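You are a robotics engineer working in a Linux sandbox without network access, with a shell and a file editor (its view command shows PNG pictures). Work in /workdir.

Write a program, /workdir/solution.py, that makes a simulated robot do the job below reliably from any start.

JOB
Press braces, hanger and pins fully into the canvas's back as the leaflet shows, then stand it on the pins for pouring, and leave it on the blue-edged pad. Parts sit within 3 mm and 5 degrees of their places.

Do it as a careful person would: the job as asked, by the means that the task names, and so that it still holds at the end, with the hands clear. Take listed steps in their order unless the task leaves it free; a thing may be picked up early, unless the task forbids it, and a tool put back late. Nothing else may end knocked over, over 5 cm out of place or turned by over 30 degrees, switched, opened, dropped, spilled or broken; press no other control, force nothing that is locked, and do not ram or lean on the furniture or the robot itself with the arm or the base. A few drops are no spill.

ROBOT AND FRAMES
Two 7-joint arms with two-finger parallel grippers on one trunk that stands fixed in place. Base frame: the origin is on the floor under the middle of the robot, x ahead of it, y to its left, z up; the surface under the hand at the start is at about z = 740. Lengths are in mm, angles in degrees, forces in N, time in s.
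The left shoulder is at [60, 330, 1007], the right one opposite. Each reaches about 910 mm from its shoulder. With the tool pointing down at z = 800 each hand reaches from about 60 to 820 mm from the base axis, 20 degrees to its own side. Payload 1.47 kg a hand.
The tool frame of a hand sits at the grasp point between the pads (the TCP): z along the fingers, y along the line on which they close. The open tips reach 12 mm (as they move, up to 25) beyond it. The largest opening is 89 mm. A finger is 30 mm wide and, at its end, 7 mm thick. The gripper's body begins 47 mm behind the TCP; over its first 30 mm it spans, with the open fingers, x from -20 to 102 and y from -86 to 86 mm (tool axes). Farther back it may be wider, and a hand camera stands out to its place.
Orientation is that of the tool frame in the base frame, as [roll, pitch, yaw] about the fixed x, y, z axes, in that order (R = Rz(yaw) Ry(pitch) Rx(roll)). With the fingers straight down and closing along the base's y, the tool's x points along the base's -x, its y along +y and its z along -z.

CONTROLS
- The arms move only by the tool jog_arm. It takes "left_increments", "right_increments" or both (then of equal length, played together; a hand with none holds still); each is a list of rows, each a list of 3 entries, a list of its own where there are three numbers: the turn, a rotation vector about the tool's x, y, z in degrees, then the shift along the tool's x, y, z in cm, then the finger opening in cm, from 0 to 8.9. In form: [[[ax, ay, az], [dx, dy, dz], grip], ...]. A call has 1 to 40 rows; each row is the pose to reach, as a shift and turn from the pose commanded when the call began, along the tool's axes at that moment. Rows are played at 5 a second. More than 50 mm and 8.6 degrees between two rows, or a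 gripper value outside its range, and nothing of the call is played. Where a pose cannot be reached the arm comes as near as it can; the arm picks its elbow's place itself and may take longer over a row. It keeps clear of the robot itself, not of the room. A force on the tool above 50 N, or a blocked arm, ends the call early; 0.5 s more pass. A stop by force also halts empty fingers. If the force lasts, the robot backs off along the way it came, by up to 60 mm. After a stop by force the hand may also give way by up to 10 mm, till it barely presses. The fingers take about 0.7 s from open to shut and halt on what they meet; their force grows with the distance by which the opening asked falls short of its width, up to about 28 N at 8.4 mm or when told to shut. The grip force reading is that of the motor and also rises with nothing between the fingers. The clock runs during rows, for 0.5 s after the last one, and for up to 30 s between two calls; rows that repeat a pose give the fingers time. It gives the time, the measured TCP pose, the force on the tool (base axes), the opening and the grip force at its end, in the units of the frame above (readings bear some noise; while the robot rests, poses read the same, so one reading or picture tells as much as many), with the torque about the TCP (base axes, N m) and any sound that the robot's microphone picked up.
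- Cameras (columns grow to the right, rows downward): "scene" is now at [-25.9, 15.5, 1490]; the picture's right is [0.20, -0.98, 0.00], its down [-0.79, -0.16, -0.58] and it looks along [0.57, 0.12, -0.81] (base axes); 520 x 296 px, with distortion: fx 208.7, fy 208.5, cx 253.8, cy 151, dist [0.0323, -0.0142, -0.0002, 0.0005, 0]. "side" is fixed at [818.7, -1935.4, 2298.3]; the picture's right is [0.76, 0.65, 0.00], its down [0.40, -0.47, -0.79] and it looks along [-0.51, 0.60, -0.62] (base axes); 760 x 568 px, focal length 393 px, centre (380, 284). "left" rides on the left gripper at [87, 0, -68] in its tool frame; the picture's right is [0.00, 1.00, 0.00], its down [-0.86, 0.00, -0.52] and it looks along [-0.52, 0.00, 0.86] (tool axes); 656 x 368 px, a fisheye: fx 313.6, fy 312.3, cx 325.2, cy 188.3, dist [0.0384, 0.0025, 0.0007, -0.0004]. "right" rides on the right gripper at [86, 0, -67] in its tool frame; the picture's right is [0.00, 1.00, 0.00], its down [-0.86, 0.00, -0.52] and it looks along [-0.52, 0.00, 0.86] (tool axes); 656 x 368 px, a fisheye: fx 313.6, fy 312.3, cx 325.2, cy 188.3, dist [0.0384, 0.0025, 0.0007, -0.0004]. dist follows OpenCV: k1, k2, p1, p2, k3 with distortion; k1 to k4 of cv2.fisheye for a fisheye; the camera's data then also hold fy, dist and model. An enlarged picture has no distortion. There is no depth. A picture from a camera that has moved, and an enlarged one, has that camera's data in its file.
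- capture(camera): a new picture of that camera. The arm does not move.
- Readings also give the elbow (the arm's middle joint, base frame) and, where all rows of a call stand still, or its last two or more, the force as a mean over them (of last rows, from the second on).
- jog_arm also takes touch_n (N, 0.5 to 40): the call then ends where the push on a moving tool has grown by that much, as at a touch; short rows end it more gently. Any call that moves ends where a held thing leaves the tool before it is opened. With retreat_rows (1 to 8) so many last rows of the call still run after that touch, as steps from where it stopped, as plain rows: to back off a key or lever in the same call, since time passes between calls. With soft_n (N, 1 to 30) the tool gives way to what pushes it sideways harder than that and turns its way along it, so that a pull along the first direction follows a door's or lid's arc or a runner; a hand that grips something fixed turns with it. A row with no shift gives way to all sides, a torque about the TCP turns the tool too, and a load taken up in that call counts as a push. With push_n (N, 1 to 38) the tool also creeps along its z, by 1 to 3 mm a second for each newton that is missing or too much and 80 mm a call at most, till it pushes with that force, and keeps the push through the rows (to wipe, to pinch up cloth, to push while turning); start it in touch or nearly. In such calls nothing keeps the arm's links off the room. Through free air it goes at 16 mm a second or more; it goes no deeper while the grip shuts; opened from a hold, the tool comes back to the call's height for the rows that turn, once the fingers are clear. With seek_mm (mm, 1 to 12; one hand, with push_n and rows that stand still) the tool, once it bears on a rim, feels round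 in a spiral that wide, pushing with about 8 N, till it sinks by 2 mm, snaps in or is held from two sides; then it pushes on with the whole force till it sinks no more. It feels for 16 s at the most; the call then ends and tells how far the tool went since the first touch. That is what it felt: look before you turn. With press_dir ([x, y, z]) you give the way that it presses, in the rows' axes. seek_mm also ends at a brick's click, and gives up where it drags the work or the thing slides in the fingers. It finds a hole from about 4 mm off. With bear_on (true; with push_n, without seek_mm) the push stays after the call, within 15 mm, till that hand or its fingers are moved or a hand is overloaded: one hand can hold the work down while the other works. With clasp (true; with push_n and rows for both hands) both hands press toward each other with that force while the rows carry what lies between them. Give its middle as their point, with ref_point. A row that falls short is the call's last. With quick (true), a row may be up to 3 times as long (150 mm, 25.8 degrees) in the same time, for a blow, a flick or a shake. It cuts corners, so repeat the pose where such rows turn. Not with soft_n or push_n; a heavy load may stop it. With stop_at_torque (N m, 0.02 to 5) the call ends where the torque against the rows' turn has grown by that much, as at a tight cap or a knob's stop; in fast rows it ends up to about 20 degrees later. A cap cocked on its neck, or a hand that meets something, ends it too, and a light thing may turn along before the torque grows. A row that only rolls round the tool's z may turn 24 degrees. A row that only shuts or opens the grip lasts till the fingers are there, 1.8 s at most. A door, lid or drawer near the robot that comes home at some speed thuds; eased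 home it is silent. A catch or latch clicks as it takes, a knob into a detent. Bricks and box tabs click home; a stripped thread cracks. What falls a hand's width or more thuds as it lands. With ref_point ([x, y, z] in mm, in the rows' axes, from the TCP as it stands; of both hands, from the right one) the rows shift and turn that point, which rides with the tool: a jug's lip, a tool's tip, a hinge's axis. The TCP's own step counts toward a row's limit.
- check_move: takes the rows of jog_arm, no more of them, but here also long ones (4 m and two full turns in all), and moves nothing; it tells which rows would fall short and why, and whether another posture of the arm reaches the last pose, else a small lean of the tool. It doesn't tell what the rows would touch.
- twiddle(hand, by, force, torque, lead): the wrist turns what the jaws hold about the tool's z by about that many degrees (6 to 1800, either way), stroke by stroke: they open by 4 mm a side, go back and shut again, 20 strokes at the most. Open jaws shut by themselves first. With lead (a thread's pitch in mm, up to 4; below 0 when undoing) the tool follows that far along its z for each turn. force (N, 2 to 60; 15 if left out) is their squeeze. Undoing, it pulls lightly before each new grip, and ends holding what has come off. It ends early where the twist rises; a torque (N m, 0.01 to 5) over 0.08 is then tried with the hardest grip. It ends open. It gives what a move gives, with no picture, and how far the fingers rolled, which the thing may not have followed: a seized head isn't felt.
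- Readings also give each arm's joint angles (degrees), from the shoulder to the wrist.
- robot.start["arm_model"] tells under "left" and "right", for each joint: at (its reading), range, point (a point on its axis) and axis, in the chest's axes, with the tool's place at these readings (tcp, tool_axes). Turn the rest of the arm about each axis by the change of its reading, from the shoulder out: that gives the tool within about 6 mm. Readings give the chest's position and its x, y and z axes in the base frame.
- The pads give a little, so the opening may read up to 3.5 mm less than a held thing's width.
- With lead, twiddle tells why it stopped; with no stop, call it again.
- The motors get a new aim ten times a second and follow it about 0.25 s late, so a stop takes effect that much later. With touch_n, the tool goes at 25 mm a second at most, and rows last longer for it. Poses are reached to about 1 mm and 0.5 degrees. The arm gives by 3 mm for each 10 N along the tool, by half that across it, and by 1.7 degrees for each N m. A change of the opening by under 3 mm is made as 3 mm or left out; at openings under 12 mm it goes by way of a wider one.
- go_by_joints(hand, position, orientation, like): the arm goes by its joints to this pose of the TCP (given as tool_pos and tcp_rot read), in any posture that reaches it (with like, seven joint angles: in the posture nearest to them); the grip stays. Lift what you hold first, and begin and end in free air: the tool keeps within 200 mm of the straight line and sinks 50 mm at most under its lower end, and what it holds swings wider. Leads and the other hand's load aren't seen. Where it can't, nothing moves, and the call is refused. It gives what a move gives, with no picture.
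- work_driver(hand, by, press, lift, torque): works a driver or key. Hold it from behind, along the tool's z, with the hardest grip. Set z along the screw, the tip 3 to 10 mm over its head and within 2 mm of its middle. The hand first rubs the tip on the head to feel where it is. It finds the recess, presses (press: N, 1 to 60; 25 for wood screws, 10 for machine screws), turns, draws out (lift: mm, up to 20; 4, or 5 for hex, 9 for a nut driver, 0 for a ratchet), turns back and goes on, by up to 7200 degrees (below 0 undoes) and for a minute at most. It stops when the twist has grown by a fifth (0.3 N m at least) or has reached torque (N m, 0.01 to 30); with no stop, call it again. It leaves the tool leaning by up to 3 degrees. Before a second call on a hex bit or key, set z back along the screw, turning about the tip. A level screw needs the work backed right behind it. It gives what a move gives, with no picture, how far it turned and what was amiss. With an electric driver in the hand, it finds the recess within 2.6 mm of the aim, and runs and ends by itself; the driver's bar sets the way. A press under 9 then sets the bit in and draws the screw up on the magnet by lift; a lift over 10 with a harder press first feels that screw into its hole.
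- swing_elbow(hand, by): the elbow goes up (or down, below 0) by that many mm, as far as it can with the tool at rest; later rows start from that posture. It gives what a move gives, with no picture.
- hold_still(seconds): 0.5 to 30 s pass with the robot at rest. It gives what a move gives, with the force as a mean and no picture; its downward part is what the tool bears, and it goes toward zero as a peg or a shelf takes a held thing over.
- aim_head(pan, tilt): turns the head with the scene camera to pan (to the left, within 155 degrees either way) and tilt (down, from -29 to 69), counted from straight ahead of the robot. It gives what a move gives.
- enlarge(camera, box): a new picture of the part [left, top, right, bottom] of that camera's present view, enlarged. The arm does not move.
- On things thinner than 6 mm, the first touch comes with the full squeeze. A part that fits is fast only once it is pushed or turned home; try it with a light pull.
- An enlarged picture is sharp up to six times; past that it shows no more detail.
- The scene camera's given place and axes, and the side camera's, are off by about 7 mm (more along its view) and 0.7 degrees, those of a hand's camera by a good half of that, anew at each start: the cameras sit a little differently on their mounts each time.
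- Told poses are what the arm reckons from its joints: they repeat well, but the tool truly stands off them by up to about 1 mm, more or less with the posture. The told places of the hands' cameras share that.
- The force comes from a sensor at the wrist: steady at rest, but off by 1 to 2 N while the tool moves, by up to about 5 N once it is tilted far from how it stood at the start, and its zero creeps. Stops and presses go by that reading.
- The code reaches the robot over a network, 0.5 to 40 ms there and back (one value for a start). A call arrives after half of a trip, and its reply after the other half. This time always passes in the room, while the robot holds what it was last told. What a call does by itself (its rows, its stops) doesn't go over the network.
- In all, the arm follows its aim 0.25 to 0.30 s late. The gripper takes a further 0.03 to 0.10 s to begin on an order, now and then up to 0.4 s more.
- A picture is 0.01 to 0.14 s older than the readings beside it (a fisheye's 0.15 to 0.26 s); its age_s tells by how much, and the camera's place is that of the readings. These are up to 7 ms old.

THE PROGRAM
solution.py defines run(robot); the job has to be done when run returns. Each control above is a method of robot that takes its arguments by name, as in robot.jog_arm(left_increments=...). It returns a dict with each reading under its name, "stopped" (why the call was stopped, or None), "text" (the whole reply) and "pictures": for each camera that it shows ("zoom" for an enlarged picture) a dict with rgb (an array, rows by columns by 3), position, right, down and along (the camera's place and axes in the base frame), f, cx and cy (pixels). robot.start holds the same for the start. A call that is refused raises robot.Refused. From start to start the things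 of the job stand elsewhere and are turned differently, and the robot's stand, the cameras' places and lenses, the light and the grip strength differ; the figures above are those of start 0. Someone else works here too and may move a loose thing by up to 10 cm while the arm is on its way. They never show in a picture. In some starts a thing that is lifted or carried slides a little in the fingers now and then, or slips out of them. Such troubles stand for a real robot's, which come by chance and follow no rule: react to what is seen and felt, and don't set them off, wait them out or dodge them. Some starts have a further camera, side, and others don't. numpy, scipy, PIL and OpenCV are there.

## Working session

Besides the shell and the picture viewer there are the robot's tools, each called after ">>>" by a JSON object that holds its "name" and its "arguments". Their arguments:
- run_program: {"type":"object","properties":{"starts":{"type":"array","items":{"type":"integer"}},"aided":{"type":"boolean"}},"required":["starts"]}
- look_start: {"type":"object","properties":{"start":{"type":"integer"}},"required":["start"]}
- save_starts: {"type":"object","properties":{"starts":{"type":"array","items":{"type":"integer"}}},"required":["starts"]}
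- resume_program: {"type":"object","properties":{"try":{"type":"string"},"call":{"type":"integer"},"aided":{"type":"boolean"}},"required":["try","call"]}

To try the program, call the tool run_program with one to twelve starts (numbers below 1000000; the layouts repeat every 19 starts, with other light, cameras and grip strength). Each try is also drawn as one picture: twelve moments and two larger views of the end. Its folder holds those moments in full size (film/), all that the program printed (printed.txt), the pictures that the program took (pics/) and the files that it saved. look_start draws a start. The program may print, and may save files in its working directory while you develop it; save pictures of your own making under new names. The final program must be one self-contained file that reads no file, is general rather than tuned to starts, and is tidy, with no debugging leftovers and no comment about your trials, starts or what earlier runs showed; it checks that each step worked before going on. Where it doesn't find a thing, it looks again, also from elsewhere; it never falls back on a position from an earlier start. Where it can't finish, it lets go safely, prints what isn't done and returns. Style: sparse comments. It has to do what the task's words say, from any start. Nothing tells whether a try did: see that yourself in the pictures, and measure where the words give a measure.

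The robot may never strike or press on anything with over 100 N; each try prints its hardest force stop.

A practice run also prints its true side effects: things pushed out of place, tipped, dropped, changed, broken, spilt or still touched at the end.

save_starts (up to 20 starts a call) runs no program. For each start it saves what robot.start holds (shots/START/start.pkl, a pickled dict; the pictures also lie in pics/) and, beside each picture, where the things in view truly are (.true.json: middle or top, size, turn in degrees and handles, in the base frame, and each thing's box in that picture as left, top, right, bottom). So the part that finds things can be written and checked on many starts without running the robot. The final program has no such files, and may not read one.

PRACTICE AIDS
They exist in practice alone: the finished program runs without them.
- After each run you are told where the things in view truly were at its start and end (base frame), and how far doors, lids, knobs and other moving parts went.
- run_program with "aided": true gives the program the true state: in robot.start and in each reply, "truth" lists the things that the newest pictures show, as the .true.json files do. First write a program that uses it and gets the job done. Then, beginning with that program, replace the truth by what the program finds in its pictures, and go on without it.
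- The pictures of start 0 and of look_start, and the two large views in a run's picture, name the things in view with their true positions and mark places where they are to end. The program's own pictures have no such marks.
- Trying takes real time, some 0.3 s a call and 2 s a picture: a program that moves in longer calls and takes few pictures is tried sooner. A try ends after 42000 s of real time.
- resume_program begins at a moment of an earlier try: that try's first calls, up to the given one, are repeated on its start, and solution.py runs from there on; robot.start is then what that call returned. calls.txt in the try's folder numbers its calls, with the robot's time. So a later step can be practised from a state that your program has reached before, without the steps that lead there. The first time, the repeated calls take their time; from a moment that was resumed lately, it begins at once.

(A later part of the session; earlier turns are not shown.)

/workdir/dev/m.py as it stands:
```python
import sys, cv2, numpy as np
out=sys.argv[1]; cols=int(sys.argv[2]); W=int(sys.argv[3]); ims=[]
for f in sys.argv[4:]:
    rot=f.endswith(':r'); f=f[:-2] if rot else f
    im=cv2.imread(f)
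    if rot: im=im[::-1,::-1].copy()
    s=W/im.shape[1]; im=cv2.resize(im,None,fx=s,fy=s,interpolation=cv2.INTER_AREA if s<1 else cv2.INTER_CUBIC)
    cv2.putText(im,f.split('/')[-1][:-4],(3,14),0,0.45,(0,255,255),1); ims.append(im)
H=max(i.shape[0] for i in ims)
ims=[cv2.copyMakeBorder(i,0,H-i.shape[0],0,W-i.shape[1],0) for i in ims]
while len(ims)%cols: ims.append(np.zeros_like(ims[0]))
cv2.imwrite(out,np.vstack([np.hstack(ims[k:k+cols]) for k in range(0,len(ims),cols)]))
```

```bash
cd /workdir; cat src/k_flip.py src/l_run.py; cat dev/trace.py dev/x.sh dev/l.sh dev/fake.py dev/off.py
```

```text
# The canvas is raised about the lower edge of its hanger side, and lowered about the heads of the pins on that side.
RAISING_PIVOT = np.array([0, CANVAS[1], -THICK])
LOWERING_PIVOT = np.array([0, PIN_HOLES[0, 1] + HEAD / 2, PIN_HEIGHT])
TOP_EDGE = np.array([0, -CANVAS[1], 0])
LANDING, PITCH, LOOSE = 60.0, 32.0, 56.0


def tilted(canvas, pivot, angle):
    return canvas.swung(turn(canvas.R[:, 0], angle), canvas(pivot))


def edge_grip(azimuth):
    """A grip on the middle of the bar opposite the hanger, across the canvas's thickness."""
    return pinch(TOP_EDGE - Z * THICK / 2, turn(X, 90) @ tool_axes(azimuth), THICK, 26)


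def stands(bench):
    """Places on the pad for the canvas on its pins, each with its cost."""
    rim = np.vstack([along_edges(rectangle(*CANVAS, z), 20)[0] for z in (0, -THICK)])
    boxes, found = bench.boxes(but=WHOLE), []
    for x, y, yaw in [(x, y, yaw) for x in (-15, -30, -42) for y in (0, 30, -30) for yaw in (0, 10, -10)]:
        stand = bench.pad @ flat(x, y, PIN_HEIGHT, 90 + yaw) @ Pose(R=turn(X, 180))
        points = np.vstack([stand(rim), tilted(stand, LOWERING_PIVOT, LANDING)(rim)])
        room = min(box_distance(box, points).min() for box in boxes)
        margin = (PAD - np.abs(bench.pad.inv()(stand(rim))[:, :2])).min()
        if room > 5 and margin > 8:
            found.append((stand, max(0, 25 - room) / 5 + max(0, 30 - margin) / 10))
    return found


def swinging(raised, stand, grip):
    """The hand's way that swings the hanging canvas out, till its lower pins are just over the pad."""
    landing = tilted(stand, LOWERING_PIVOT, LANDING)
    poses = [raised.toward(landing, share) for share in np.linspace(0, 1, 7)]
    low = [min(pose([RAISING_PIVOT, -TOP_EDGE, LOWERING_PIVOT])[:, 2]) for pose in poses]
    return [pose.moved((TABLE + 16 - z) * Z) @ grip for pose, z in zip(poses, low)]


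def lowering(stand, grip):
    """The hand's ways that lower the canvas onto its pins: first gripping it, then with it lying on the lower finger."""
    gripped = [tilted(stand, LOWERING_PIVOT, angle) for angle in np.linspace(LANDING, PITCH, 5)]
    opened = gripped[-1] @ grip.moved(-Z * (LOOSE - THICK) / 2)
    loose = [opened.moved(tilted(stand, LOWERING_PIVOT, angle)(TOP_EDGE) - gripped[-1](TOP_EDGE)) for angle in (24, 16, 8, 0)]
    loose.append(loose[-1].moved(-4 * Z))
    return [pose @ grip for pose in gripped], loose + [loose[-1] @ Pose(-60 * Z)]


def plan_raising(bench, hand, arc):
    """A grip from above with which the hand can take the canvas along the arc and then leave, its way and the plan."""
    side = hand.sign
    grips = [(bar_grip(2, -side * 112, 90 + 90 * side, lean), abs(lean) / 10) for lean in (0, 15)]
    grips += [(bar_grip(2 + side, side * 80, azimuth, lean), 0.5 + abs(lean) / 10) for azimuth in (0, 180) for lean in (0, 15, -15)]
    grips = [g for g in grips if finger_room([arc[0] @ g[0]], BAR + 18, bench.boxes(but=BARE))[0] > 2]
    ways = [[pose @ grip for pose in (arc[0].moved(60 * Z), *arc, arc[-1] @ Pose(55 * Z))] for grip, _ in grips]
    for way in ways:
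        aside = Pose(way[-1].p + side * 170 * Y, way[0].R)
        way += [way[-1].toward(aside, share) for share in (1 / 3, 2 / 3, 1)]
    found = ways and hand.plan(ways, [cost for _, cost in grips], BAR + 18, skip=WHOLE)
    return found and (grips[found.number][0], ways[found.number], found)


def plan_lowering(bench, hand, raised):
    """A grip and a stand with which the hand can take the raised canvas and lower it, and the plan."""
    options = [(edge_grip(azimuth), stand, cost) for stand, cost in stands(bench) for azimuth in (0, 180)]
    ways = [[raised @ grip @ Pose(-70 * Z)] + swinging(raised, stand, grip) + sum(lowering(stand, grip), [])
            for grip, stand, _ in options]
    found = ways and hand.plan(ways, [cost for _, _, cost in options], LOOSE, skip=WHOLE)
    return found and (*options[found.number][:2], found)


def plan_turning(bench):
    """The hand that raises the canvas, the canvas's arc, which also draws it back and aside, and both hands' plans."""
    rim, boxes, found = along_edges(rectangle(*CANVAS, -THICK), 20)[0], bench.boxes(but=WHOLE), []
    for angle, back, aside in product((85, 76), (60, 100, 25), (0, 60)):
        for hand in (bench.right, bench.left):
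            slide = Z - back * bench.canvas.R[:, 1] - hand.sign * aside * Y
            arc = [tilted(bench.canvas, RAISING_PIVOT, -angle * s).moved(s * slide) for s in np.linspace(0, 1, 9)]
            if min(box_distance(box, pose(rim)).min() for box in boxes for pose in arc[1:]) < 8:
                continue
            raising = plan_raising(bench, hand, arc)
            taking = raising and plan_lowering(bench, hand.other, arc[-1])
            if taking:
                found.append((raising[2].cost + taking[2].cost + aside / 200, hand, arc, raising, taking))
                dbg('turning', hand.side, angle, back, aside, raising[2].cost, taking[2].cost)  #DBG
    if not found:
        raise Trouble('no way to turn the canvas over was found')
    return min(found, key=lambda option: option[0])[1:]


def raise_canvas(bench):
    """One hand tilts the canvas up and the other takes its top bar; tells that hand, its grip and the place to stand it."""
    giver, arc, (grip, way, plan), (top_grip, stand, top_plan) = plan_turning(bench)
    taker, top, raising, leaving = giver.other, arc[-1] @ top_grip, way[1:len(arc) + 1], way[len(arc) + 1:]
    bench.use(giver).travel(way[0], plan.posture)
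    take_bar(bench, giver, grip,
             lambda: giver.move(*[pose for pose in raising[::-1] if pose.p[2] < giver.pose.p[2] + 3], speed=80, spin=20))
    giver.go(*raising[1:], speed=80, spin=20)
    bench.put_canvas(arc[-1])
    taker.grip(LOOSE)
    taker.travel(top @ Pose(-70 * Z), top_plan.posture)
    taker.go(top @ Pose(-36 * Z))
    if taker.feel(top) > 3:
        raise Trouble('the canvas was not handed over')
    taker.take('canvas', THICK, lambda: lower_canvas(bench, taker, top_grip, stand))
    giver.grip(BAR + 18, slowly=True)
    giver.go(*leaving, speed=120)
    with suppress(Trouble):
        giver.park()
    return taker, top_grip, stand


def lower_canvas(bench, hand, grip, stand):
    hand.load = hand.load._replace(put_back=lambda: hand.feel(lowering(stand, grip)[0][-1]))
    hand.move(*swinging(bench.canvas, stand, grip), speed=80, spin=20)
    landing = lowering(stand, grip)[0][0]
    hand.feel(landing.moved(-4 * Z), 2.5)
    slid = np.clip(hand.pose.p[2] - landing.p[2], 0, 14) / np.sin(np.radians(LANDING))
    dbg('landed', hand.pose.p - landing.p, hand.force, hand.gap)  #DBG
    stand = stand.moved(stand.R[:, 1] * slid * np.cos(np.radians(LANDING)))
    gripped, loose = lowering(stand, grip.moved(-slid * Y))
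    hand.move(*gripped[1:], speed=70, spin=15)
    hand.grip(LOOSE, slowly=True)
    hand.move(*loose[:-2], speed=50)
    hand.move(*loose[-2:], speed=40)
    bench.put_canvas(stand)
    hand.go(hand.pose.moved(110 * Z))


def see_standing(bench):
    """Looks for the canvas's face at the height of a canvas on its pins; tells its pose, or None."""
    hand, level = bench.use(bench.left), bench.pad @ Pose((-20, 0, PIN_HEIGHT + THICK))
    hand.visit(level.p, 430, off=2)
    hand.clear_view()
    picture = hand.look(level(corners(np.append(PAD + 40, 0))))
    found = search([picture], Grid(level, 330, 3), rectangle(*CANVAS), range(0, 180, 2), 3)
    fits = [fit_outline([picture], pose, rectangle(*CANVAS), (8, 4, 2), (20, 20, 10, 0.01, 0.01, 10), 6) for _, pose in found]
    pose, share = max(fits, key=lambda fit: fit[1])
    dbg('standing', pose, share)  #DBG
    dark = np.median(picture.plan_view(Grid(pose, CANVAS, 10))[0]) < 0.6 * np.percentile(picture.rgb, 95)
    return pose if share > 0.6 and abs(pose.p[2] - level.p[2]) < 12 and dark and not back_up(picture, pose) else None


def turn_over(bench):
    face = see_standing(bench) if bench.canvas.R[2, 2] < 0.9 else None
    if not face:
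        lay_out_canvas(bench)
        lower_canvas(bench, *raise_canvas(bench))
        face = see_standing(bench)
    if not face or (np.abs(bench.pad.inv()(face(PIN_HOLES))[:, :2]) > PAD - HEAD / 2).any():
        raise Trouble('the canvas does not stand on the pad')


PREPARING = [('finding the canvas', Bench.survey),
             ('measuring the right camera', lambda bench: bench.calibrate(bench.right)),
             ('finding the small parts', see_hanger),
             ('finding the braces', lambda bench: [bench.see_brace(brace) for brace in (SHORT, LONG)]),
             ('laying out the canvas', lay_out_canvas)]
FITTING = [('fitting the long brace', lambda bench: fit_brace(bench, LONG)),
           ('fitting the short brace', lambda bench: fit_brace(bench, SHORT)),
           ('fitting the hanger', fit_hanger),
           ('fitting the first pin', lambda bench: fit_corner(bench, 2)),
           ('fitting the second pin', lambda bench: fit_corner(bench, 0)),
           ('fitting the third pin', lambda bench: fit_corner(bench, 1)),
           ('fitting the fourth pin', lambda bench: fit_corner(bench, 3))]
STEPS = PREPARING + FITTING + [('standing the canvas on its pins', turn_over)]


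def accomplish(bench, name, step):
    bench.readings['snaps'] = 0
    for attempt in range(8):
        try:
            if attempt and (name, step) in FITTING:
                lay_out_canvas(bench, leeway=60 if attempt < 3 else 15)
            step(bench)
            state(bench)  #DBG
            return True
        except (Trouble, bench.robot.Refused) as trouble:
            print('While %s: %s.' % (name, trouble))
            dbg('TROUBLE', name, trouble, 'call', bench.robot.n)  #DBG
            for hand in sorted((bench.left, bench.right), key=lambda hand: bool(hand.load)):
                hand.let_go()
    return False


def run(robot):
    bench = Bench(robot)
    first = restore(bench) if 'RESUMED' in globals() else 0  #DBG
    for k, (name, step) in enumerate(STEPS):
        if k < first: continue  #DBG
        bench.step = k + 1  #DBG
        if not accomplish(bench, name, step):
            print('Not done: %s.' % ', '.join(name for name, _ in STEPS[k:]))
            break
    else:
        print('The canvas stands on its pins on the pad.')
    for hand in (bench.left, bench.right):
        with suppress(Trouble, robot.Refused):
            hand.park()

import time as _time, pickle as _pickle
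np.set_printoptions(suppress=True, linewidth=200, precision=2)
_LOG=[]
def dbg(*a):
    s=' '.join(('%.2f'%x if isinstance(x,(float,np.floating)) else str(x)) for x in a)
    with open('log.txt','a') as f: f.write(s+'\n')
class Traced:
    def __init__(s,r): s.r=r; s.start=r.start; s.Refused=r.Refused; s.n=0; s.truth=r.start.get('truth'); s.fix()
    def fix(s):
        pics=s.start.get('pictures') or {}
        if 'left' in pics and 'right' in pics and s.start.get('clock',0)<1: return
        s.start=dict(s.start); s.start.update(s.r.hold_still(seconds=0.5))
        s.start['pictures']={k:s.r.capture(camera=k)['pictures'][k] for k in('left','right')}
        s.n=globals().get('RESUMED',0)+3
    def __getattr__(s,name):
        def f(**k):
            try: r=getattr(s.r,name)(**k)
            except s.Refused as e:
                dbg('   REFUSED',name,str(e)[:200]); raise
            s.n+=1
            if r.get('truth'): s.truth=r['truth']
            if name in('jog_arm','go_by_joints'):
                side=k.get('hand') or ('left' if 'left_increments' in k else 'right')
                o={a:b for a,b in k.items() if a not in('left_increments','right_increments','hand','position','orientation','like')}
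                extra=[l for l in r['text'].split('\n') if not l.startswith(('left_','right_','clock','chest','head pan','left joints','right joints'))]
                dbg('  #%d %.0fs %s %s'%(s.n,r['clock'],name[:3],side[0]),r[side+'_tool_pos'],r[side+'_tcp_rot'],'F',r[side+'_force'],'g',r[side+'_finger_gap'],'q',np.round(r[side+'_joint angles']).astype(int).tolist(),o or '',r['stopped'] or '',' | '.join(extra)[:300])
            elif name in('enlarge','capture'):
                dbg('  #%d pic'%s.n,k)
                for p in r['pictures'].values(): cv2.imwrite('p%04d.jpg'%s.n,np.asarray(p['rgb'])[:,:,::-1],[1,93]) if False else None
            return r
        return f
def true(robot,name):
    return [{k:t[k] for k in('centre','top','yaw','tilt') if k in t} for t in robot.truth or [] if t['name']==name]
def state(b):
    _pickle.dump(dict(pad=b.pad,canvas=b.canvas,things=b.things,fitted=b.fitted,err=b.scene_error,l=b.left.correction,r=b.right.correction),open('state.pkl','wb')) if False else None
    P=lambda p:'Pose(%s,%s)'%(p.p.tolist(),p.R.tolist())
    B=lambda d:'{'+','.join('%r:Box(%s,np.array(%s))'%(k,P(v.pose),list(map(float,v.half))) for k,v in d.items())+'}'
    with open('state%d.py'%b.robot.n,'w') as f:
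        f.write('RESUMED=%d\n'%b.robot.n); f.write('def restore(b):\n b.pad=%s\n b.things.update(%s)\n b.fitted.update(%s)\n b.put_canvas(%s)\n b.scene_error=np.array(%s)\n b.left.correction=%s\n b.right.correction=%s\n for h in (b.left,b.right): h.opening=0 if h.read("gripper_force")>5 else min(h.gap,OPEN)\n return %d\n'%(P(b.pad),B(b.things),B(b.fitted),P(b.canvas),b.scene_error.tolist(),P(b.left.correction),P(b.right.correction),getattr(b,'step',0)))
    dbg('STATE',b.robot.n,getattr(b,'step',0),'clock',b.readings['clock'])
#!/bin/bash
# x.sh statefile expfile
cd /workdir; cat "$@" > dev/exp_tmp.py; python3 dev/build.py dev/exp_tmp.py
#!/bin/bash
# l.sh run-folder : non-move log lines;  l.sh folder pattern : matching move lines
d=$(ls -d /workdir/runs/$1*); for x in $d; do echo "== $x"; if [ -z "$2" ]; then grep -v '^  #' $x/log.txt | cut -c1-220; else grep -E "$2" $x/log.txt | sed 's/, .press_dir[^}]*//' | cut -c1-260; fi; done
from off import *
import pickle
class Fake:
    def __init__(s,n): s.start=pickle.load(open('/workdir/shots/%d/start.pkl'%(n%19),'rb')); s.truth=None
def bench(n,pins=None):
    b=Bench(Fake(n)); T=truth(n)
    b.pad=flat(*T['blue-edged pad'][0][0],0)
    c,yaw,_=T.get('leaflet',[(b.pad.p+(285,0,133),-90,0)])[0]; foot=flat(*c,yaw); b.put_leaflet(flat(*(c-turn(Z,yaw)@SHEET((0,150,0)))[:2],TABLE,yaw))
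    c,yaw,_=T['pin block'][0]; b.things['block']=Box(flat(*c,yaw),np.array([55.,90,10]))
    c,yaw,_=T.get('brace rest',[(b.pad.p+(0,340,10),-90,0)])[0]; b.things['rest']=Box(flat(*c,yaw),np.array([56.,112,10]))
    if pins: b.put_pins(pins)
    b.put_canvas(work_place(b,90))
    return b
def scan_pins(n):
    import os
    d='/workdir/runs/010_start%d'%n; f=d+'/pins.pkl'
    if not os.path.exists(f):
        F=sorted(glob.glob(d+'/pics/*zoom.png'))[-4:-1]; cal=pickle.load(open(d+'/cal.pkl','rb')); P=[load(x,Pose(cal[2],cal[3])) for x in F]
        pad=flat(*truth(n)['blue-edged pad'][0][0],0); old=sol.dbg; sol.dbg=lambda*a:None
        pins=find_pins(P,Box(pad@Pose((10,-340,0)),(270,200))); sol.dbg=old
        pickle.dump([(p.p,p.R) for p in pins],open(f,'wb'))
    return [Pose(*p) for p in pickle.load(open(f,'rb'))]
def setq(b,h,q):
    p,R=(a[0] for a in h.chain.forward(q[None])[:2])
    b.readings[h.side+'_joint angles']=q; b.readings[h.side+'_tool_pos']=p; b.readings[h.side+'_tcp_rot']=Rotation.from_matrix(R).as_euler('xyz',degrees=True)
def parked(b):
    for h in (b.left,b.right): setq(b,h,h.plan([[h.rest]])[1])
    return b
def benchof(run,state):
    b=Bench(Fake(int(run.split('start')[1]))); b.readings.update(left_gripper_force=0,right_gripper_force=0)
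    g=dict(globals()); exec(open('/workdir/runs/%s/state%d.py'%(run,state)).read(),g); g['restore'](b)
    return parked(b)
import sys, glob, json, time
sys.path.insert(0,'/workdir/dev')
import sol
from sol import *
sol.dbg=lambda *a: print(*a)
def load(f,corr=Pose()):
    d=json.load(open(f[:-4]+'.json')); d['rgb']=cv2.imread(f)[:,:,::-1].copy(); p=Picture(d,corr); p.name=f; return p
def truth(n):
    out={}
    for f in sorted(glob.glob('/workdir/shots/%d/pics/*.true.json'%(n%19))):
        for t in json.load(open(f))['things']:
            c=t.get('centre',t.get('top'))
            l=out.setdefault(t['name'],[])
            if not any(np.allclose(c,o[0]) for o in l): l.append((np.array(c),t['yaw'],t.get('tilt')))
    return out
SETS={int(d.split('start')[1]):sorted(glob.glob(d+'/pics/*zoom.png')) for d in glob.glob('/workdir/runs/00[67]_start*')}
def draw(p,pose=None,edges=(),im=None,col=(0,255,0),k=1):
    if im is None: im=cv2.resize(np.clip(p.rgb,0,255).astype(np.uint8)[:,:,::-1].copy(),None,fx=k,fy=k,interpolation=cv2.INTER_CUBIC)
    for e in edges:
        a,b=((p.project(pose(e))+0.5)*k-0.5)*16
        cv2.line(im,tuple(int(v) for v in a),tuple(int(v) for v in b),col,1,cv2.LINE_AA,4)
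    return im
def mont(ims,cols,W=None,out='/workdir/dev/a.png'):
    if W: ims=[cv2.resize(i,None,fx=W/i.shape[1],fy=W/i.shape[1],interpolation=cv2.INTER_AREA) for i in ims]
    H=max(i.shape[0] for i in ims); W=max(i.shape[1] for i in ims)
    ims=[cv2.copyMakeBorder(i,0,H-i.shape[0],0,W-i.shape[1],0) for i in ims]
    while len(ims)%cols: ims.append(np.zeros_like(ims[0]))
    cv2.imwrite(out,np.vstack([np.hstack(ims[k:k+cols]) for k in range(0,len(ims),cols)]))
def draw_pin(p,pin,im=None,col=(0,255,0)):
    E=[e for r,z in sol.PIN_PROFILE[1:-1] for e in loop([r*heading(a)[:2] for a in range(0,360,10)],z)]+[((0,0,0),(0,0,-NEEDLE))]
    return draw(p,pin,E,im,col)
class FH:
    def __init__(s,p,gap,corr): s.pose=p.told@MOUNT.inv(); s.gap=gap; s.correction=corr
def hide(p,gap,corr): Hand.hide_fingers(FH(p,gap,corr),p)

def runpic(run,*calls):
    """pictures of a run by the call numbers in its log, with that run's camera corrections"""
    import re
    d=glob.glob('/workdir/runs/%s*'%run)[0]
    lines=[l for l in open(d+'/log.txt') if ' pic ' in l and 'box' in l]
    files=sorted(glob.glob(d+'/pics/*zoom.png'),key=lambda f:int(f.split('/')[-1].split('_')[0]))[-len(lines):]
    st=sorted(glob.glob(d+'/state*.py'),key=lambda f:int(re.findall(r'state(\d+)',f)[0]))
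    corr={}
    if st:
        for side,txt in re.findall(r'b\.(\w+)\.correction=(.*)',open(st[-1]).read()): corr[side]=eval(txt)
    out=[]
    for c in calls:
        k=[i for i,l in enumerate(lines) if l.startswith('  #%d pic'%c)][0]
        out.append(load(files[k],corr.get(re.findall(r"'camera': '(\w+)'",lines[k])[0],Pose())))
    return out
```

```bash
cd /workdir; dev/l.sh 033_start9 | sed -n '1,400p' | grep -vE '^(pin |pad |canvas|   ->|calib|long|short|check|holes|held|   [0-9]|press|lay|pick|back)' | cut -c1-250 | head -70
```

```text
== /workdir/runs/033_start9
STATE 43 1 clock 50.10
STATE 81 2 clock 94.50
hangers [([341.0, -426.0, 752.0], 0.72), ([341.0, -426.0, 752.0], 0.71), ([288.0, -226.0, 752.0], 0.31), ([288.0, -264.0, 752.0], 0.26), ([288.0, -177.0, 752.0], 0.25), ([289.0, -374.0, 752.0], 0.21), ([570.0, -262.0, 75
hanger <[ 341.3 -425.7  752. ] [ 0.   0.  -1.4]> <[ 340.6 -427.8  752. ] [-0.  -0.  -1.7]> 0.84 [{'centre': [340.0, -419.0, 746.0], 'yaw': -1.0, 'tilt': 90}]
STATE 99 3 clock 122.20
STATE 111 4 clock 137.40
STATE 133 5 clock 168.20
    12 [-1.4  0.  11.8] [ 0.89 -0.33 -0.07] 1
STATE 178 6 clock 228.90
    12 [ 0.2  0.2 10.5] [ 1.   -1.01  0.93] 0
    20 [-0.1  0.3 19.5] [ 0.8  -0.81 -0.07] 1
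STATE 225 7 clock 292.80
hangers [([341.0, -426.0, 752.0], 0.73), ([341.0, -426.0, 752.0], 0.73), ([646.0, -142.0, 752.0], 0.38), ([289.0, -288.0, 752.0], 0.3), ([287.0, -231.0, 752.0], 0.25), ([289.0, -248.0, 752.0], 0.24), ([287.0, -265.0, 752
hanger <[ 341.2 -425.7  752. ] [ 0.   0.  -1.4]> <[ 340.7 -427.7  752. ] [-0.  -0.  -1.7]> 0.85 [{'centre': [340.0, -419.0, 746.0], 'yaw': -1.0, 'tilt': 90}]
take hanger <[ 341.5 -428.   752. ] [-0.  -0.  -1.6]> 0.87
hand over 45 0 [Plan(number=0, posture=array([-61.34,  56.18,  84.99, 130.69, -24.94,  30.12, -56.69]), cost=np.float64(1.1893079153327193)), Plan(number=0, posture=array([  8.1 ,   5.3 ,   5.37, 129.16,  59.96,  51.94, 
TROUBLE fitting the hanger the hanger slipped in the fingers call 264
hangers [([347.0, -338.0, 752.0], 0.44), ([340.0, -348.0, 752.0], 0.4), ([646.0, -143.0, 752.0], 0.38), ([288.0, -248.0, 752.0], 0.32), ([288.0, -225.0, 752.0], 0.3), ([289.0, -186.0, 752.0], 0.26), ([288.0, -268.0, 752.
hanger <[ 346.7 -337.6  752. ] [ -0.    0.  144.7]> <[ 337.8 -349.8  752. ] [  0.    0.  -32.3]> 0.49 [{'centre': [341.0, -420.0, 837.0], 'yaw': -2.0, 'tilt': 91}]
hanger <[ 646.1 -142.6  752. ] [-0.  0. 84.]> <[ 617.6 -161.2  752. ] [ 0.  0. -0.]> 0.53 [{'centre': [341.0, -420.0, 837.0], 'yaw': -2.0, 'tilt': 91}]
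hangers [([732.0, 18.0, 752.0], 0.32), ([729.0, 243.0, 752.0], 0.3), ([731.0, 18.0, 752.0], 0.3), ([731.0, 18.0, 752.0], 0.3), ([769.0, 194.0, 752.0], 0.29), ([286.0, 29.0, 752.0], 0.28), ([726.0, -122.0, 752.0], 0.24), 
hanger <[732.2  17.7 752. ] [   0.    -0.  -179.7]> <[702.1  -7.1 752. ] [  0.   -0.  -89.8]> 0.69 [{'centre': [341.0, -420.0, 837.0], 'yaw': -2.0, 'tilt': 91}]
hangers [([646.0, -142.0, 752.0], 0.43), ([340.0, -347.0, 752.0], 0.38), ([339.0, -347.0, 752.0], 0.36), ([286.0, -149.0, 752.0], 0.27), ([289.0, -175.0, 752.0], 0.24), ([290.0, -249.0, 752.0], 0.24), ([287.0, -264.0, 75
hanger <[ 646.2 -142.   752. ] [-0.  0. 85.]> <[ 617.4 -161.1  752. ] [ 0.  0. -0.]> 0.52 [{'centre': [341.0, -420.0, 837.0], 'yaw': -2.0, 'tilt': 91}]
hanger <[ 339.8 -347.1  752. ] [  0.   -0.  -29.3]> <[ 337.5 -350.2  752. ] [ -0.   -0.  -32.6]> 0.47 [{'centre': [341.0, -420.0, 837.0], 'yaw': -2.0, 'tilt': 91}]
hangers [([728.0, 17.0, 752.0], 0.33), ([729.0, 246.0, 752.0], 0.3), ([286.0, 15.0, 752.0], 0.29), ([751.0, 250.0, 752.0], 0.29), ([770.0, 193.0, 752.0], 0.26), ([732.0, 18.0, 752.0], 0.25), ([721.0, 249.0, 752.0], 0.24)
hanger <[728.5  17.4 752. ] [ -0.   -0.  179.3]> <[702.  -7. 752.] [  0.   -0.  -89.8]> 0.70 [{'centre': [341.0, -420.0, 837.0], 'yaw': -2.0, 'tilt': 91}]
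hangers [([340.0, -347.0, 752.0], 0.39), ([340.0, -347.0, 752.0], 0.39), ([646.0, -142.0, 752.0], 0.35), ([288.0, -174.0, 752.0], 0.26), ([287.0, -235.0, 752.0], 0.24), ([286.0, -265.0, 752.0], 0.23), ([570.0, -262.0, 75
hanger <[ 339.6 -347.3  752. ] [ -0.   -0.  -29.8]> <[ 337.1 -350.8  752. ] [ -0.   -0.  -33.6]> 0.46 [{'centre': [341.0, -420.0, 837.0], 'yaw': -2.0, 'tilt': 91}]
hanger <[ 646.2 -142.   752. ] [-0.   0.  83.1]> <[ 617.7 -160.7  752. ] [ 0.  -0.  -0.1]> 0.53 [{'centre': [341.0, -420.0, 837.0], 'yaw': -2.0, 'tilt': 91}]
hangers [([729.0, 17.0, 752.0], 0.37), ([729.0, 242.0, 752.0], 0.27), ([721.0, 249.0, 752.0], 0.26), ([286.0, 28.0, 752.0], 0.26), ([730.0, 18.0, 752.0], 0.25), ([733.0, 18.0, 752.0], 0.25), ([747.0, 69.0, 752.0], 0.24),
hanger <[729.3  17.3 752. ] [  0.   -0.  179.3]> <[701.9  -6.8 752. ] [  0.    0.  -89.8]> 0.70 [{'centre': [341.0, -420.0, 837.0], 'yaw': -2.0, 'tilt': 91}]
TROUBLE fitting the hanger the hanger could not be picked up call 402
hangers [([646.0, -142.0, 752.0], 0.42), ([340.0, -348.0, 752.0], 0.38), ([339.0, -348.0, 752.0], 0.34), ([288.0, -176.0, 752.0], 0.28), ([287.0, -243.0, 752.0], 0.27), ([287.0, -276.0, 752.0], 0.24), ([288.0, -202.0, 75
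hanger <[ 646.5 -142.1  752. ] [-0.   0.  85.3]> <[ 617.6 -161.   752. ] [0. 0. 0.]> 0.52 [{'centre': [341.0, -420.0, 837.0], 'yaw': -2.0, 'tilt': 91}]
hanger <[ 339.5 -347.6  752. ] [  0.   -0.  -28.8]> <[ 337.3 -350.3  752. ] [ -0.    0.  -32.4]> 0.45 [{'centre': [341.0, -420.0, 837.0], 'yaw': -2.0, 'tilt': 91}]
hangers [([728.0, 17.0, 752.0], 0.4), ([262.0, -31.0, 752.0], 0.31), ([729.0, 242.0, 752.0], 0.3), ([286.0, 30.0, 752.0], 0.3), ([770.0, 193.0, 752.0], 0.26), ([721.0, 249.0, 752.0], 0.26), ([730.0, 18.0, 752.0], 0.25), 
hanger <[728.   17.4 752. ] [ -0.   -0.  179.4]> <[702.3  -7.2 752. ] [  0.    0.  -89.8]> 0.71 [{'centre': [341.0, -420.0, 837.0], 'yaw': -2.0, 'tilt': 91}]
hangers [([340.0, -347.0, 752.0], 0.38), ([338.0, -348.0, 752.0], 0.36), ([618.0, -157.0, 752.0], 0.32), ([288.0, -287.0, 752.0], 0.26), ([286.0, -215.0, 752.0], 0.25), ([288.0, -174.0, 752.0], 0.23), ([287.0, -267.0, 75
hanger <[ 339.6 -347.1  752. ] [  0.   -0.  -29.3]> <[ 337.4 -350.4  752. ] [ -0.    0.  -32.5]> 0.46 [{'centre': [341.0, -420.0, 837.0], 'yaw': -2.0, 'tilt': 91}]
hanger <[ 617.7 -156.7  752. ] [-0.  -0.  -3.2]> <[ 644.  -130.1  752. ] [ 0.   0.  88.2]> 0.39 [{'centre': [341.0, -420.0, 837.0], 'yaw': -2.0, 'tilt': 91}]
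hangers [([729.0, 17.0, 752.0], 0.4), ([731.0, 18.0, 752.0], 0.26), ([721.0, 249.0, 752.0], 0.26), ([732.0, 18.0, 752.0], 0.25), ([286.0, 29.0, 752.0], 0.25), ([729.0, 242.0, 752.0], 0.25), ([768.0, 193.0, 752.0], 0.24),
hanger <[729.5  17.3 752. ] [  0.   -0.  179.6]> <[702.1  -7.1 752. ] [  0.   -0.  -89.9]> 0.67 [{'centre': [341.0, -420.0, 837.0], 'yaw': -2.0, 'tilt': 91}]
hangers [([340.0, -347.0, 752.0], 0.39), ([339.0, -348.0, 752.0], 0.39), ([618.0, -157.0, 752.0], 0.28), ([288.0, -181.0, 752.0], 0.25), ([286.0, -147.0, 752.0], 0.24), ([289.0, -380.0, 752.0], 0.2), ([286.0, -264.0, 752
hanger <[ 339.6 -347.4  752. ] [  0.   -0.  -29.1]> <[ 337.3 -350.6  752. ] [ -0.    0.  -32.6]> 0.46 [{'centre': [341.0, -420.0, 837.0], 'yaw': -2.0, 'tilt': 91}]
hanger <[ 617.5 -156.9  752. ] [ 0.  -0.  -4.1]> <[ 643.9 -130.2  752. ] [ 0.   0.  88.3]> 0.38 [{'centre': [341.0, -420.0, 837.0], 'yaw': -2.0, 'tilt': 91}]
hangers [([729.0, 17.0, 752.0], 0.34), ([704.0, -7.0, 752.0], 0.31), ([732.0, 18.0, 752.0], 0.31), ([728.0, -123.0, 752.0], 0.26), ([770.0, 193.0, 752.0], 0.26), ([728.0, 242.0, 752.0], 0.24), ([705.0, -7.0, 752.0], 0.22
hanger <[728.5  17.5 752. ] [  0.   -0.  179.4]> <[702.2  -6.6 752. ] [ -0.    0.  -89.7]> 0.71 [{'centre': [341.0, -420.0, 837.0], 'yaw': -2.0, 'tilt': 91}]
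TROUBLE fitting the hanger the hanger could not be picked up call 538
hangers [([339.0, -347.0, 752.0], 0.39), ([340.0, -347.0, 752.0], 0.37), ([646.0, -142.0, 752.0], 0.37), ([288.0, -178.0, 752.0], 0.28), ([288.0, -288.0, 752.0], 0.28), ([287.0, -228.0, 752.0], 0.26), ([287.0, -265.0, 75
hanger <[ 339.4 -347.4  752. ] [  0.   -0.  -30.2]> <[ 337.6 -350.6  752. ] [ -0.   -0.  -32.5]> 0.46 [{'centre': [341.0, -420.0, 837.0], 'yaw': -2.0, 'tilt': 91}]
hanger <[ 646.1 -142.1  752. ] [-0.  0. 85.]> <[ 617.5 -160.9  752. ] [ 0.  0. -0.]> 0.54 [{'centre': [341.0, -420.0, 837.0], 'yaw': -2.0, 'tilt': 91}]
hangers [([728.0, 17.0, 752.0], 0.33), ([732.0, 18.0, 752.0], 0.28), ([286.0, -38.0, 752.0], 0.27), ([721.0, 249.0, 752.0], 0.26), ([286.0, 29.0, 752.0], 0.25), ([769.0, 193.0, 752.0], 0.25), ([728.0, 242.0, 752.0], 0.21
hanger <[728.2  17.4 752. ] [ -0.   -0.  179.2]> <[702.2  -7.1 752. ] [  0.   -0.  -89.8]> 0.67 [{'centre': [341.0, -420.0, 837.0], 'yaw': -2.0, 'tilt': 91}]
hangers [([339.0, -347.0, 752.0], 0.39), ([340.0, -347.0, 752.0], 0.38), ([288.0, -176.0, 752.0], 0.3), ([287.0, -235.0, 752.0], 0.29), ([617.0, -157.0, 752.0], 0.28), ([289.0, -288.0, 752.0], 0.28), ([287.0, -265.0, 752
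hanger <[ 339.3 -347.3  752. ] [  0.   -0.  -30.3]> <[ 337.4 -350.4  752. ] [ -0.   -0.  -32.6]> 0.45 [{'centre': [341.0, -420.0, 837.0], 'yaw': -2.0, 'tilt': 91}]
hanger <[ 287.8 -176.1  752. ] [-0. -0. 86.]> <[ 281.4 -149.9  752. ] [  0.    0.  -90.2]> 0.45 [{'centre': [341.0, -420.0, 837.0], 'yaw': -2.0, 'tilt': 91}]
hangers [([285.0, 70.0, 752.0], 0.41), ([286.0, 17.0, 752.0], 0.36), ([731.0, 18.0, 752.0], 0.34), ([731.0, 18.0, 752.0], 0.34), ([729.0, 242.0, 752.0], 0.3), ([286.0, -42.0, 752.0], 0.27), ([751.0, 250.0, 752.0], 0.26),
hanger <[285.4  69.7 752. ] [ 0.  -0.  88.6]> <[280.9  45.4 752. ] [ -0.   0. -90.]> 0.48 [{'centre': [341.0, -420.0, 837.0], 'yaw': -2.0, 'tilt': 91}]
hanger <[286.3  17.  752. ] [-0.   0.  93.4]> <[280.4  -6.1 752. ] [  0.   -0.  -88.7]> 0.34 [{'centre': [341.0, -420.0, 837.0], 'yaw': -2.0, 'tilt': 91}]
hangers [([560.0, -628.0, 752.0], 0.36), ([769.0, -628.0, 752.0], 0.36), ([678.0, -628.0, 752.0], 0.35), ([730.0, -628.0, 752.0], 0.28), ([314.0, -628.0, 752.0], 0.28), ([648.0, -628.0, 752.0], 0.27), ([288.0, -445.0, 75
hanger <[ 560.2 -627.8  752. ] [  -0.     0.  -179.6]> <[ 533.8 -630.6  752. ] [-0. -0.  0.]> 0.50 [{'centre': [341.0, -420.0, 837.0], 'yaw': -2.0, 'tilt': 91}]
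hanger <[ 769.4 -628.4  752. ] [ -0.    0.  179.7]> <[ 785.4 -629.6  752. ] [ -0.    0.  177.2]> 0.39 [{'centre': [341.0, -420.0, 837.0], 'yaw': -2.0, 'tilt': 91}]
hangers [([695.0, 254.0, 752.0], 0.5), ([754.0, 187.0, 752.0], 0.45), ([446.0, 309.0, 752.0], 0.4), ([616.0, 192.0, 752.0], 0.39), ([285.0, 286.0, 752.0], 0.38), ([693.0, 258.0, 752.0], 0.34), ([734.0, 225.0, 752.0], 0.2
hanger <[695.2 254.3 752. ] [ -0.   0. -90.]> <[717.  281.5 752. ] [   0.     0.  -167.4]> 0.48 [{'centre': [341.0, -420.0, 837.0], 'yaw': -2.0, 'tilt': 91}]
TROUBLE fitting the hanger the left hand cannot reach there call 679
hangers [([646.0, -142.0, 752.0], 0.39), ([340.0, -348.0, 752.0], 0.37), ([339.0, -348.0, 752.0], 0.34), ([286.0, -210.0, 752.0], 0.29), ([289.0, -288.0, 752.0], 0.28), ([288.0, -271.0, 752.0], 0.27), ([289.0, -200.0, 75
hanger <[ 646.2 -142.3  752. ] [-0.   0.  84.8]> <[ 617.5 -161.   752. ] [ 0.  0. -0.]> 0.53 [{'centre': [341.0, -420.0, 837.0], 'yaw': -2.0, 'tilt': 91}]
hanger <[ 339.6 -347.7  752. ] [  0.   -0.  -28.8]> <[ 337.4 -350.5  752. ] [ -0.   -0.  -32.2]> 0.43 [{'centre': [341.0, -420.0, 837.0], 'yaw': -2.0, 'tilt': 91}]
```

```bash
cd /workdir; for n in 5 6 7 8 9 10 11 13 14 15; do dev/l.sh 033_start$n/ 'TROUBLE' ; done 2>/dev/null | cut -c1-200; ls runs/033_start9 runs/033_start9/film
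```

```text
== /workdir/runs/033_start5/calls.txt
== /workdir/runs/033_start5/film
== /workdir/runs/033_start5/film.png
== /workdir/runs/033_start5/log.txt
== /workdir/runs/033_start5/pics
== /workdir/runs/033_start5/printed.txt
== /workdir/runs/033_start5/solution.py
== /workdir/runs/033_start5/state103.py
== /workdir/runs/033_start5/state114.py
== /workdir/runs/033_start5/state139.py
== /workdir/runs/033_start5/state184.py
== /workdir/runs/033_start5/state231.py
== /workdir/runs/033_start5/state365.py
== /workdir/runs/033_start5/state47.py
== /workdir/runs/033_start5/state536.py
== /workdir/runs/033_start5/state601.py
== /workdir/runs/033_start5/state709.py
== /workdir/runs/033_start5/state841.py
== /workdir/runs/033_start5/state87.py
== /workdir/runs/033_start5/state905.py
== /workdir/runs/033_start6/calls.txt
== /workdir/runs/033_start6/film
== /workdir/runs/033_start6/film.png
== /workdir/runs/033_start6/log.txt
== /workdir/runs/033_start6/pics
== /workdir/runs/033_start6/printed.txt
== /workdir/runs/033_start6/solution.py
== /workdir/runs/033_start6/state105.py
== /workdir/runs/033_start6/state116.py
== /workdir/runs/033_start6/state137.py
== /workdir/runs/033_start6/state183.py
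== /workdir/runs/033_start6/state234.py
== /workdir/runs/033_start6/state356.py
== /workdir/runs/033_start6/state425.py
== /workdir/runs/033_start6/state45.py
== /workdir/runs/033_start6/state493.py
== /workdir/runs/033_start6/state600.py
== /workdir/runs/033_start6/state736.py
== /workdir/runs/033_start6/state88.py
== /workdir/runs/033_start6/state939.py
== /workdir/runs/033_start7/calls.txt
== /workdir/runs/033_start7/film
== /workdir/runs/033_start7/film.png
== /workdir/runs/033_start7/log.txt
== /workdir/runs/033_start7/pics
== /workdir/runs/033_start7/printed.txt
== /workdir/runs/033_start7/solution.py
== /workdir/runs/033_start7/state110.py
== /workdir/runs/033_start7/state133.py
== /workdir/runs/033_start7/state177.py
== /workdir/runs/033_start7/state226.py
== /workdir/runs/033_start7/state313.py
== /workdir/runs/033_start7/state380.py
== /workdir/runs/033_start7/state43.py
== /workdir/runs/033_start7/state489.py
== /workdir/runs/033_start7/state647.py
== /workdir/runs/033_start7/state753.py
== /workdir/runs/033_start7/state82.py
== /workdir/runs/033_start7/state894.py
== /workdir/runs/033_start7/state99.py
== /workdir/runs/033_start8/calls.txt
== /workdir/runs/033_start8/film
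== /workdir/runs/033_start8/film.png
== /workdir/runs/033_start8/log.txt
== /workdir/runs/033_start8/pics
== /workdir/runs/033_start8/printed.txt
== /workdir/runs/033_start8/solution.py
== /workdir/runs/033_start8/state101.py
== /workdir/runs/033_start8/state112.py
== /workdir/runs/033_start8/state135.py
== /workdir/runs/033_start8/state201.py
== /workdir/runs/033_start8/state247.py
== /workdir/runs/033_start8/state333.py
== /workdir/runs/033_start8/state401.py
== /workdir/runs/033_start8/state43.py
== /workdir/runs/033_start8/state505.py
== /workdir/runs/033_start8/state608.py
== /workdir/runs/033_start8/state771.py
== /workdir/runs/033_start8/state84.py
== /workdir/runs/033_start8/state912.py
== /workdir/runs/033_start9/calls.txt
== /workdir/runs/033_start9/film
== /workdir/runs/033_start9/film.png
== /workdir/runs/033_start9/log.txt
== /workdir/runs/033_start9/pics
== /workdir/runs/033_start9/printed.txt
== /workdir/runs/033_start9/solution.py
== /workdir/runs/033_start9/state111.py
== /workdir/runs/033_start9/state133.py
== /workdir/runs/033_start9/state178.py
== /workdir/runs/033_start9/state225.py
== /workdir/runs/033_start9/state43.py
== /workdir/runs/033_start9/state81.py
== /workdir/runs/033_start9/state99.py
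== /workdir/runs/033_start10/calls.txt
== /workdir/runs/033_start10/film
== /workdir/runs/033_start10/film.png
== /workdir/runs/033_start10/log.txt
== /workdir/runs/033_start10/pics
== /workdir/runs/033_start10/printed.txt
== /workdir/runs/033_start10/solution.py
== /workdir/runs/033_start10/state106.py
== /workdir/runs/033_start10/state117.py
== /workdir/runs/033_start10/state144.py
== /workdir/runs/033_start10/state190.py
== /workdir/runs/033_start10/state241.py
== /workdir/runs/033_start10/state327.py
== /workdir/runs/033_start10/state397.py
== /workdir/runs/033_start10/state465.py
== /workdir/runs/033_start10/state48.py
== /workdir/runs/033_start10/state592.py
== /workdir/runs/033_start10/state703.py
== /workdir/runs/033_start10/state750.py
== /workdir/runs/033_start10/state89.py
== /workdir/runs/033_start11/calls.txt
== /workdir/runs/033_start11/film
== /workdir/runs/033_start11/film.png
== /workdir/runs/033_start11/log.txt
== /workdir/runs/033_start11/pics
== /workdir/runs/033_start11/printed.txt
== /workdir/runs/033_start11/solution.py
== /workdir/runs/033_start11/state101.py
== /workdir/runs/033_start11/state113.py
== /workdir/runs/033_start11/state136.py
== /workdir/runs/033_start11/state181.py
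== /workdir/runs/033_start11/state336.py
== /workdir/runs/033_start11/state424.py
== /workdir/runs/033_start11/state43.py
== /workdir/runs/033_start11/state559.py
== /workdir/runs/033_start11/state82.py
== /workdir/runs/033_start13/calls.txt
== /workdir/runs/033_start13/film
== /workdir/runs/033_start13/film.png
== /workdir/runs/033_start13/log.txt
== /workdir/runs/033_start13/pics
== /workdir/runs/033_start13/printed.txt
== /workdir/runs/033_start13/solution.py
== /workdir/runs/033_start13/state110.py
== /workdir/runs/033_start13/state135.py
== /workdir/runs/033_start13/state181.py
== /workdir/runs/033_start13/state328.py
== /workdir/runs/033_start13/state414.py
== /workdir/runs/033_start13/state43.py
== /workdir/runs/033_start13/state521.py
== /workdir/runs/033_start13/state626.py
== /workdir/runs/033_start13/state694.py
== /workdir/runs/033_start13/state82.py
== /workdir/runs/033_start13/state843.py
== /workdir/runs/033_start13/state99.py
== /workdir/runs/033_start14/calls.txt
== /workdir/runs/033_start14/film
== /workdir/runs/033_start14/film.png
== /workdir/runs/033_start14/log.txt
== /workdir/runs/033_start14/pics
== /workdir/runs/033_start14/printed.txt
== /workdir/runs/033_start14/solution.py
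== /workdir/runs/033_start14/state103.py
== /workdir/runs/033_start14/state115.py
== /workdir/runs/033_start14/state139.py
== /workdir/runs/033_start14/state185.py
== /workdir/runs/033_start14/state231.py
== /workdir/runs/033_start14/state319.py
== /workdir/runs/033_start14/state42.py
== /workdir/runs/033_start14/state498.py
== /workdir/runs/033_start14/state566.py
== /workdir/runs/033_start14/state632.py
== /workdir/runs/033_start14/state700.py
== /workdir/runs/033_start14/state746.py
== /workdir/runs/033_start14/state84.py
== /workdir/runs/033_start15/calls.txt
== /workdir/runs/033_start15/film
== /workdir/runs/033_start15/film.png
== /workdir/runs/033_start15/log.txt
== /workdir/runs/033_start15/pics
== /workdir/runs/033_start15/printed.txt
== /workdir/runs/033_start15/solution.py
== /workdir/runs/033_start15/state103.py
== /workdir/runs/033_start15/state114.py
== /workdir/runs/033_start15/state140.py
== /workdir/runs/033_start15/state189.py
== /workdir/runs/033_start15/state244.py
== /workdir/runs/033_start15/state328.py
== /workdir/runs/033_start15/state396.py
== /workdir/runs/033_start15/state46.py
== /workdir/runs/033_start15/state549.py
== /workdir/runs/033_start15/state614.py
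== /workdir/runs/033_start15/state734.py
== /workdir/runs/033_start15/state86.py
== /workdir/runs/033_start15/state865.py
runs/033_start9:
calls.txt
film
film.png
log.txt
pics
printed.txt
solution.py
state111.py
state133.py
state178.py
state225.py
state43.py
state81.py
state99.py

runs/033_start9/film:
00_0s.png
01_45s.png
02_89s.png
03_176s.png
04_276s.png
05_427s.png
06_627s.png
07_772s.png
08_951s.png
09_1233s.png
10_1523s.png
11_1800s.png
```

```bash
cd /workdir; cat > dev/l.sh <<'E'
#!/bin/bash
# l.sh run-folder : non-move log lines;  l.sh folder pattern : matching move lines
if [ -d /workdir/runs/$1 ]; then d=/workdir/runs/$1; else d=$(ls -d /workdir/runs/$1*); fi
for x in $d; do echo "== $x"; if [ -z "$2" ]; then grep -v '^  #' $x/log.txt | cut -c1-220; else grep -E "$2" $x/log.txt | sed 's/, .press_dir[^}]*//' | cut -c1-260; fi; done
E
dev/l.sh 033_start9 '#2(5[89]|6[0-9]) '; for n in 5 6 7 8 10 11 13 14 15; do dev/l.sh 033_start$n 'TROUBLE' ; done 2>/dev/null | cut -c1-160; python3 dev/m.py dev/a.png 2 760 runs/033_start9/film/04* runs/033_start9/film/05*
```

```text
== /workdir/runs/033_start9
  #258 340s jog r [341.3, -423.8, 764.2] [179.9, 0.1, -91.9] F [0.3, -0.1, 0.1] g 60.00 q [2, -5, -22, 164, -5, 21, 77] {'touch_n': 4}  
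  #259 345s jog r [341.6, -423.9, 764.5] [180.0, 0.0, -91.9] F [0.4, -0.2, 2.8] g 48.80 q [2, -5, -22, 164, -5, 21, 77]   
  #260 347s jog r [341.8, -424.6, 802.9] [179.9, 0.1, -91.9] F [0.4, 0.0, 0.0] g 48.80 q [0, -15, -20, 163, -10, 31, 80]   
  #262 349s jog r [342.2, -424.4, 871.1] [180.0, 0.1, -91.9] F [0.2, -0.4, 0.3] g 48.50 q [0, -28, -19, 159, -11, 48, 82]   
  #263 350s go_ r [342.4, -424.1, 871.0] [180.0, 0.1, -91.9] F [0.3, 0.1, 0.0] g 0.00 q [0, -28, -19, 159, -11, 48, 82]  stopped (right hand): the held thing left the tool; the commanded pose is now the measured one heard: thud | stopped (right hand): the held
  #265 353s jog r [342.3, -423.9, 921.3] [180.0, 0.1, -91.9] F [0.2, 0.0, -0.1] g 0.00 q [-1, -33, -17, 154, -10, 59, 82]   
  #266 355s go_ r [300.8, -499.5, 1006.5] [-179.7, -0.1, -34.8] F [0.3, -0.1, 0.0] g 0.00 q [-18, -38, -14, 142, -9, 75, 8]   
  #267 356s jog r [300.0, -499.6, 1006.8] [179.5, 0.1, -35.3] F [0.2, 0.0, 0.0] g 0.00 q [-18, -38, -14, 142, -9, 75, 9]   
  #268 357s go_ l [462.7, 326.8, 1025.7] [-179.2, -14.4, -0.3] F [0.2, -0.1, -0.5] g 0.00 q [-2, -26, 3, 136, 1, 55, 0]   
  #269 359s go_ l [468.6, 39.3, 1046.5] [179.8, -29.0, -35.1] F [-0.3, -0.8, -0.4] g 0.00 q [24, -16, 11, 131, 5, 36, -4]   
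== /workdir/runs/033_start5
TROUBLE fitting the hanger the right arm finds no way call 265
TROUBLE fitting the first pin the pin slipped in the fingers call 404
TROUBLE fitting the third pin the fingers met something over the pin call 630
== /workdir/runs/033_start6
TROUBLE standing the canvas on its pins the canvas slipped in the fingers call 776
TROUBLE standing the canvas on its pins the canvas slipped in the fingers call 819
TROUBLE standing the canvas on its pins the right hand did not get to its place (stopped in row 4 (right hand): the force on the tool passed its limit at 50 N (
TROUBLE standing the canvas on its pins the canvas slipped in the fingers call 889
== /workdir/runs/033_start7
TROUBLE fitting the third pin the right arm finds no way call 563
TROUBLE standing the canvas on its pins the canvas slipped in the fingers call 783
== /workdir/runs/033_start8
TROUBLE fitting the long brace the long brace slipped in the fingers call 150
TROUBLE fitting the fourth pin the canvas slipped in the fingers call 627
TROUBLE standing the canvas on its pins the canvas slipped in the fingers call 785
TROUBLE standing the canvas on its pins the canvas slipped in the fingers call 838
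== /workdir/runs/033_start10
TROUBLE fitting the third pin the right arm finds no way call 504
== /workdir/runs/033_start11
TROUBLE fitting the short brace the short brace did not snap home call 271
TROUBLE fitting the first pin the right hand did not get to its place (out of reach) call 468
TROUBLE fitting the second pin the pin slipped in the fingers call 612
TROUBLE fitting the second pin the left hand did not get to its place (out of reach) call 631
TROUBLE fitting the second pin the left hand did not get to its place (out of reach) call 650
TROUBLE fitting the second pin the left arm finds no way call 769
TROUBLE fitting the second pin the pin 0 did not snap home call 807
TROUBLE fitting the second pin the right hand cannot reach there call 894
TROUBLE fitting the second pin the pin has shifted in the fingers call 989
TROUBLE fitting the second pin the pin is not where it was call 1075
== /workdir/runs/033_start13
TROUBLE fitting the short brace the short brace did not snap home call 268
TROUBLE fitting the fourth pin the right hand cannot reach there call 760
TROUBLE standing the canvas on its pins no way to turn the canvas over was found call 869
TROUBLE standing the canvas on its pins no way to turn the canvas over was found call 873
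TROUBLE standing the canvas on its pins no way to turn the canvas over was found call 877
TROUBLE standing the canvas on its pins no way to turn the canvas over was found call 881
TROUBLE standing the canvas on its pins no way to turn the canvas over was found call 885
TROUBLE standing the canvas on its pins no way to turn the canvas over was found call 889
TROUBLE standing the canvas on its pins no way to turn the canvas over was found call 893
TROUBLE standing the canvas on its pins no way to turn the canvas over was found call 897
== /workdir/runs/033_start14
TROUBLE fitting the first pin the right arm finds no way call 391
== /workdir/runs/033_start15
TROUBLE fitting the second pin the pin 0 did not snap home call 460
TROUBLE standing the canvas on its pins the canvas slipped in the fingers call 772
TROUBLE standing the canvas on its pins the canvas slipped in the fingers call 794
```

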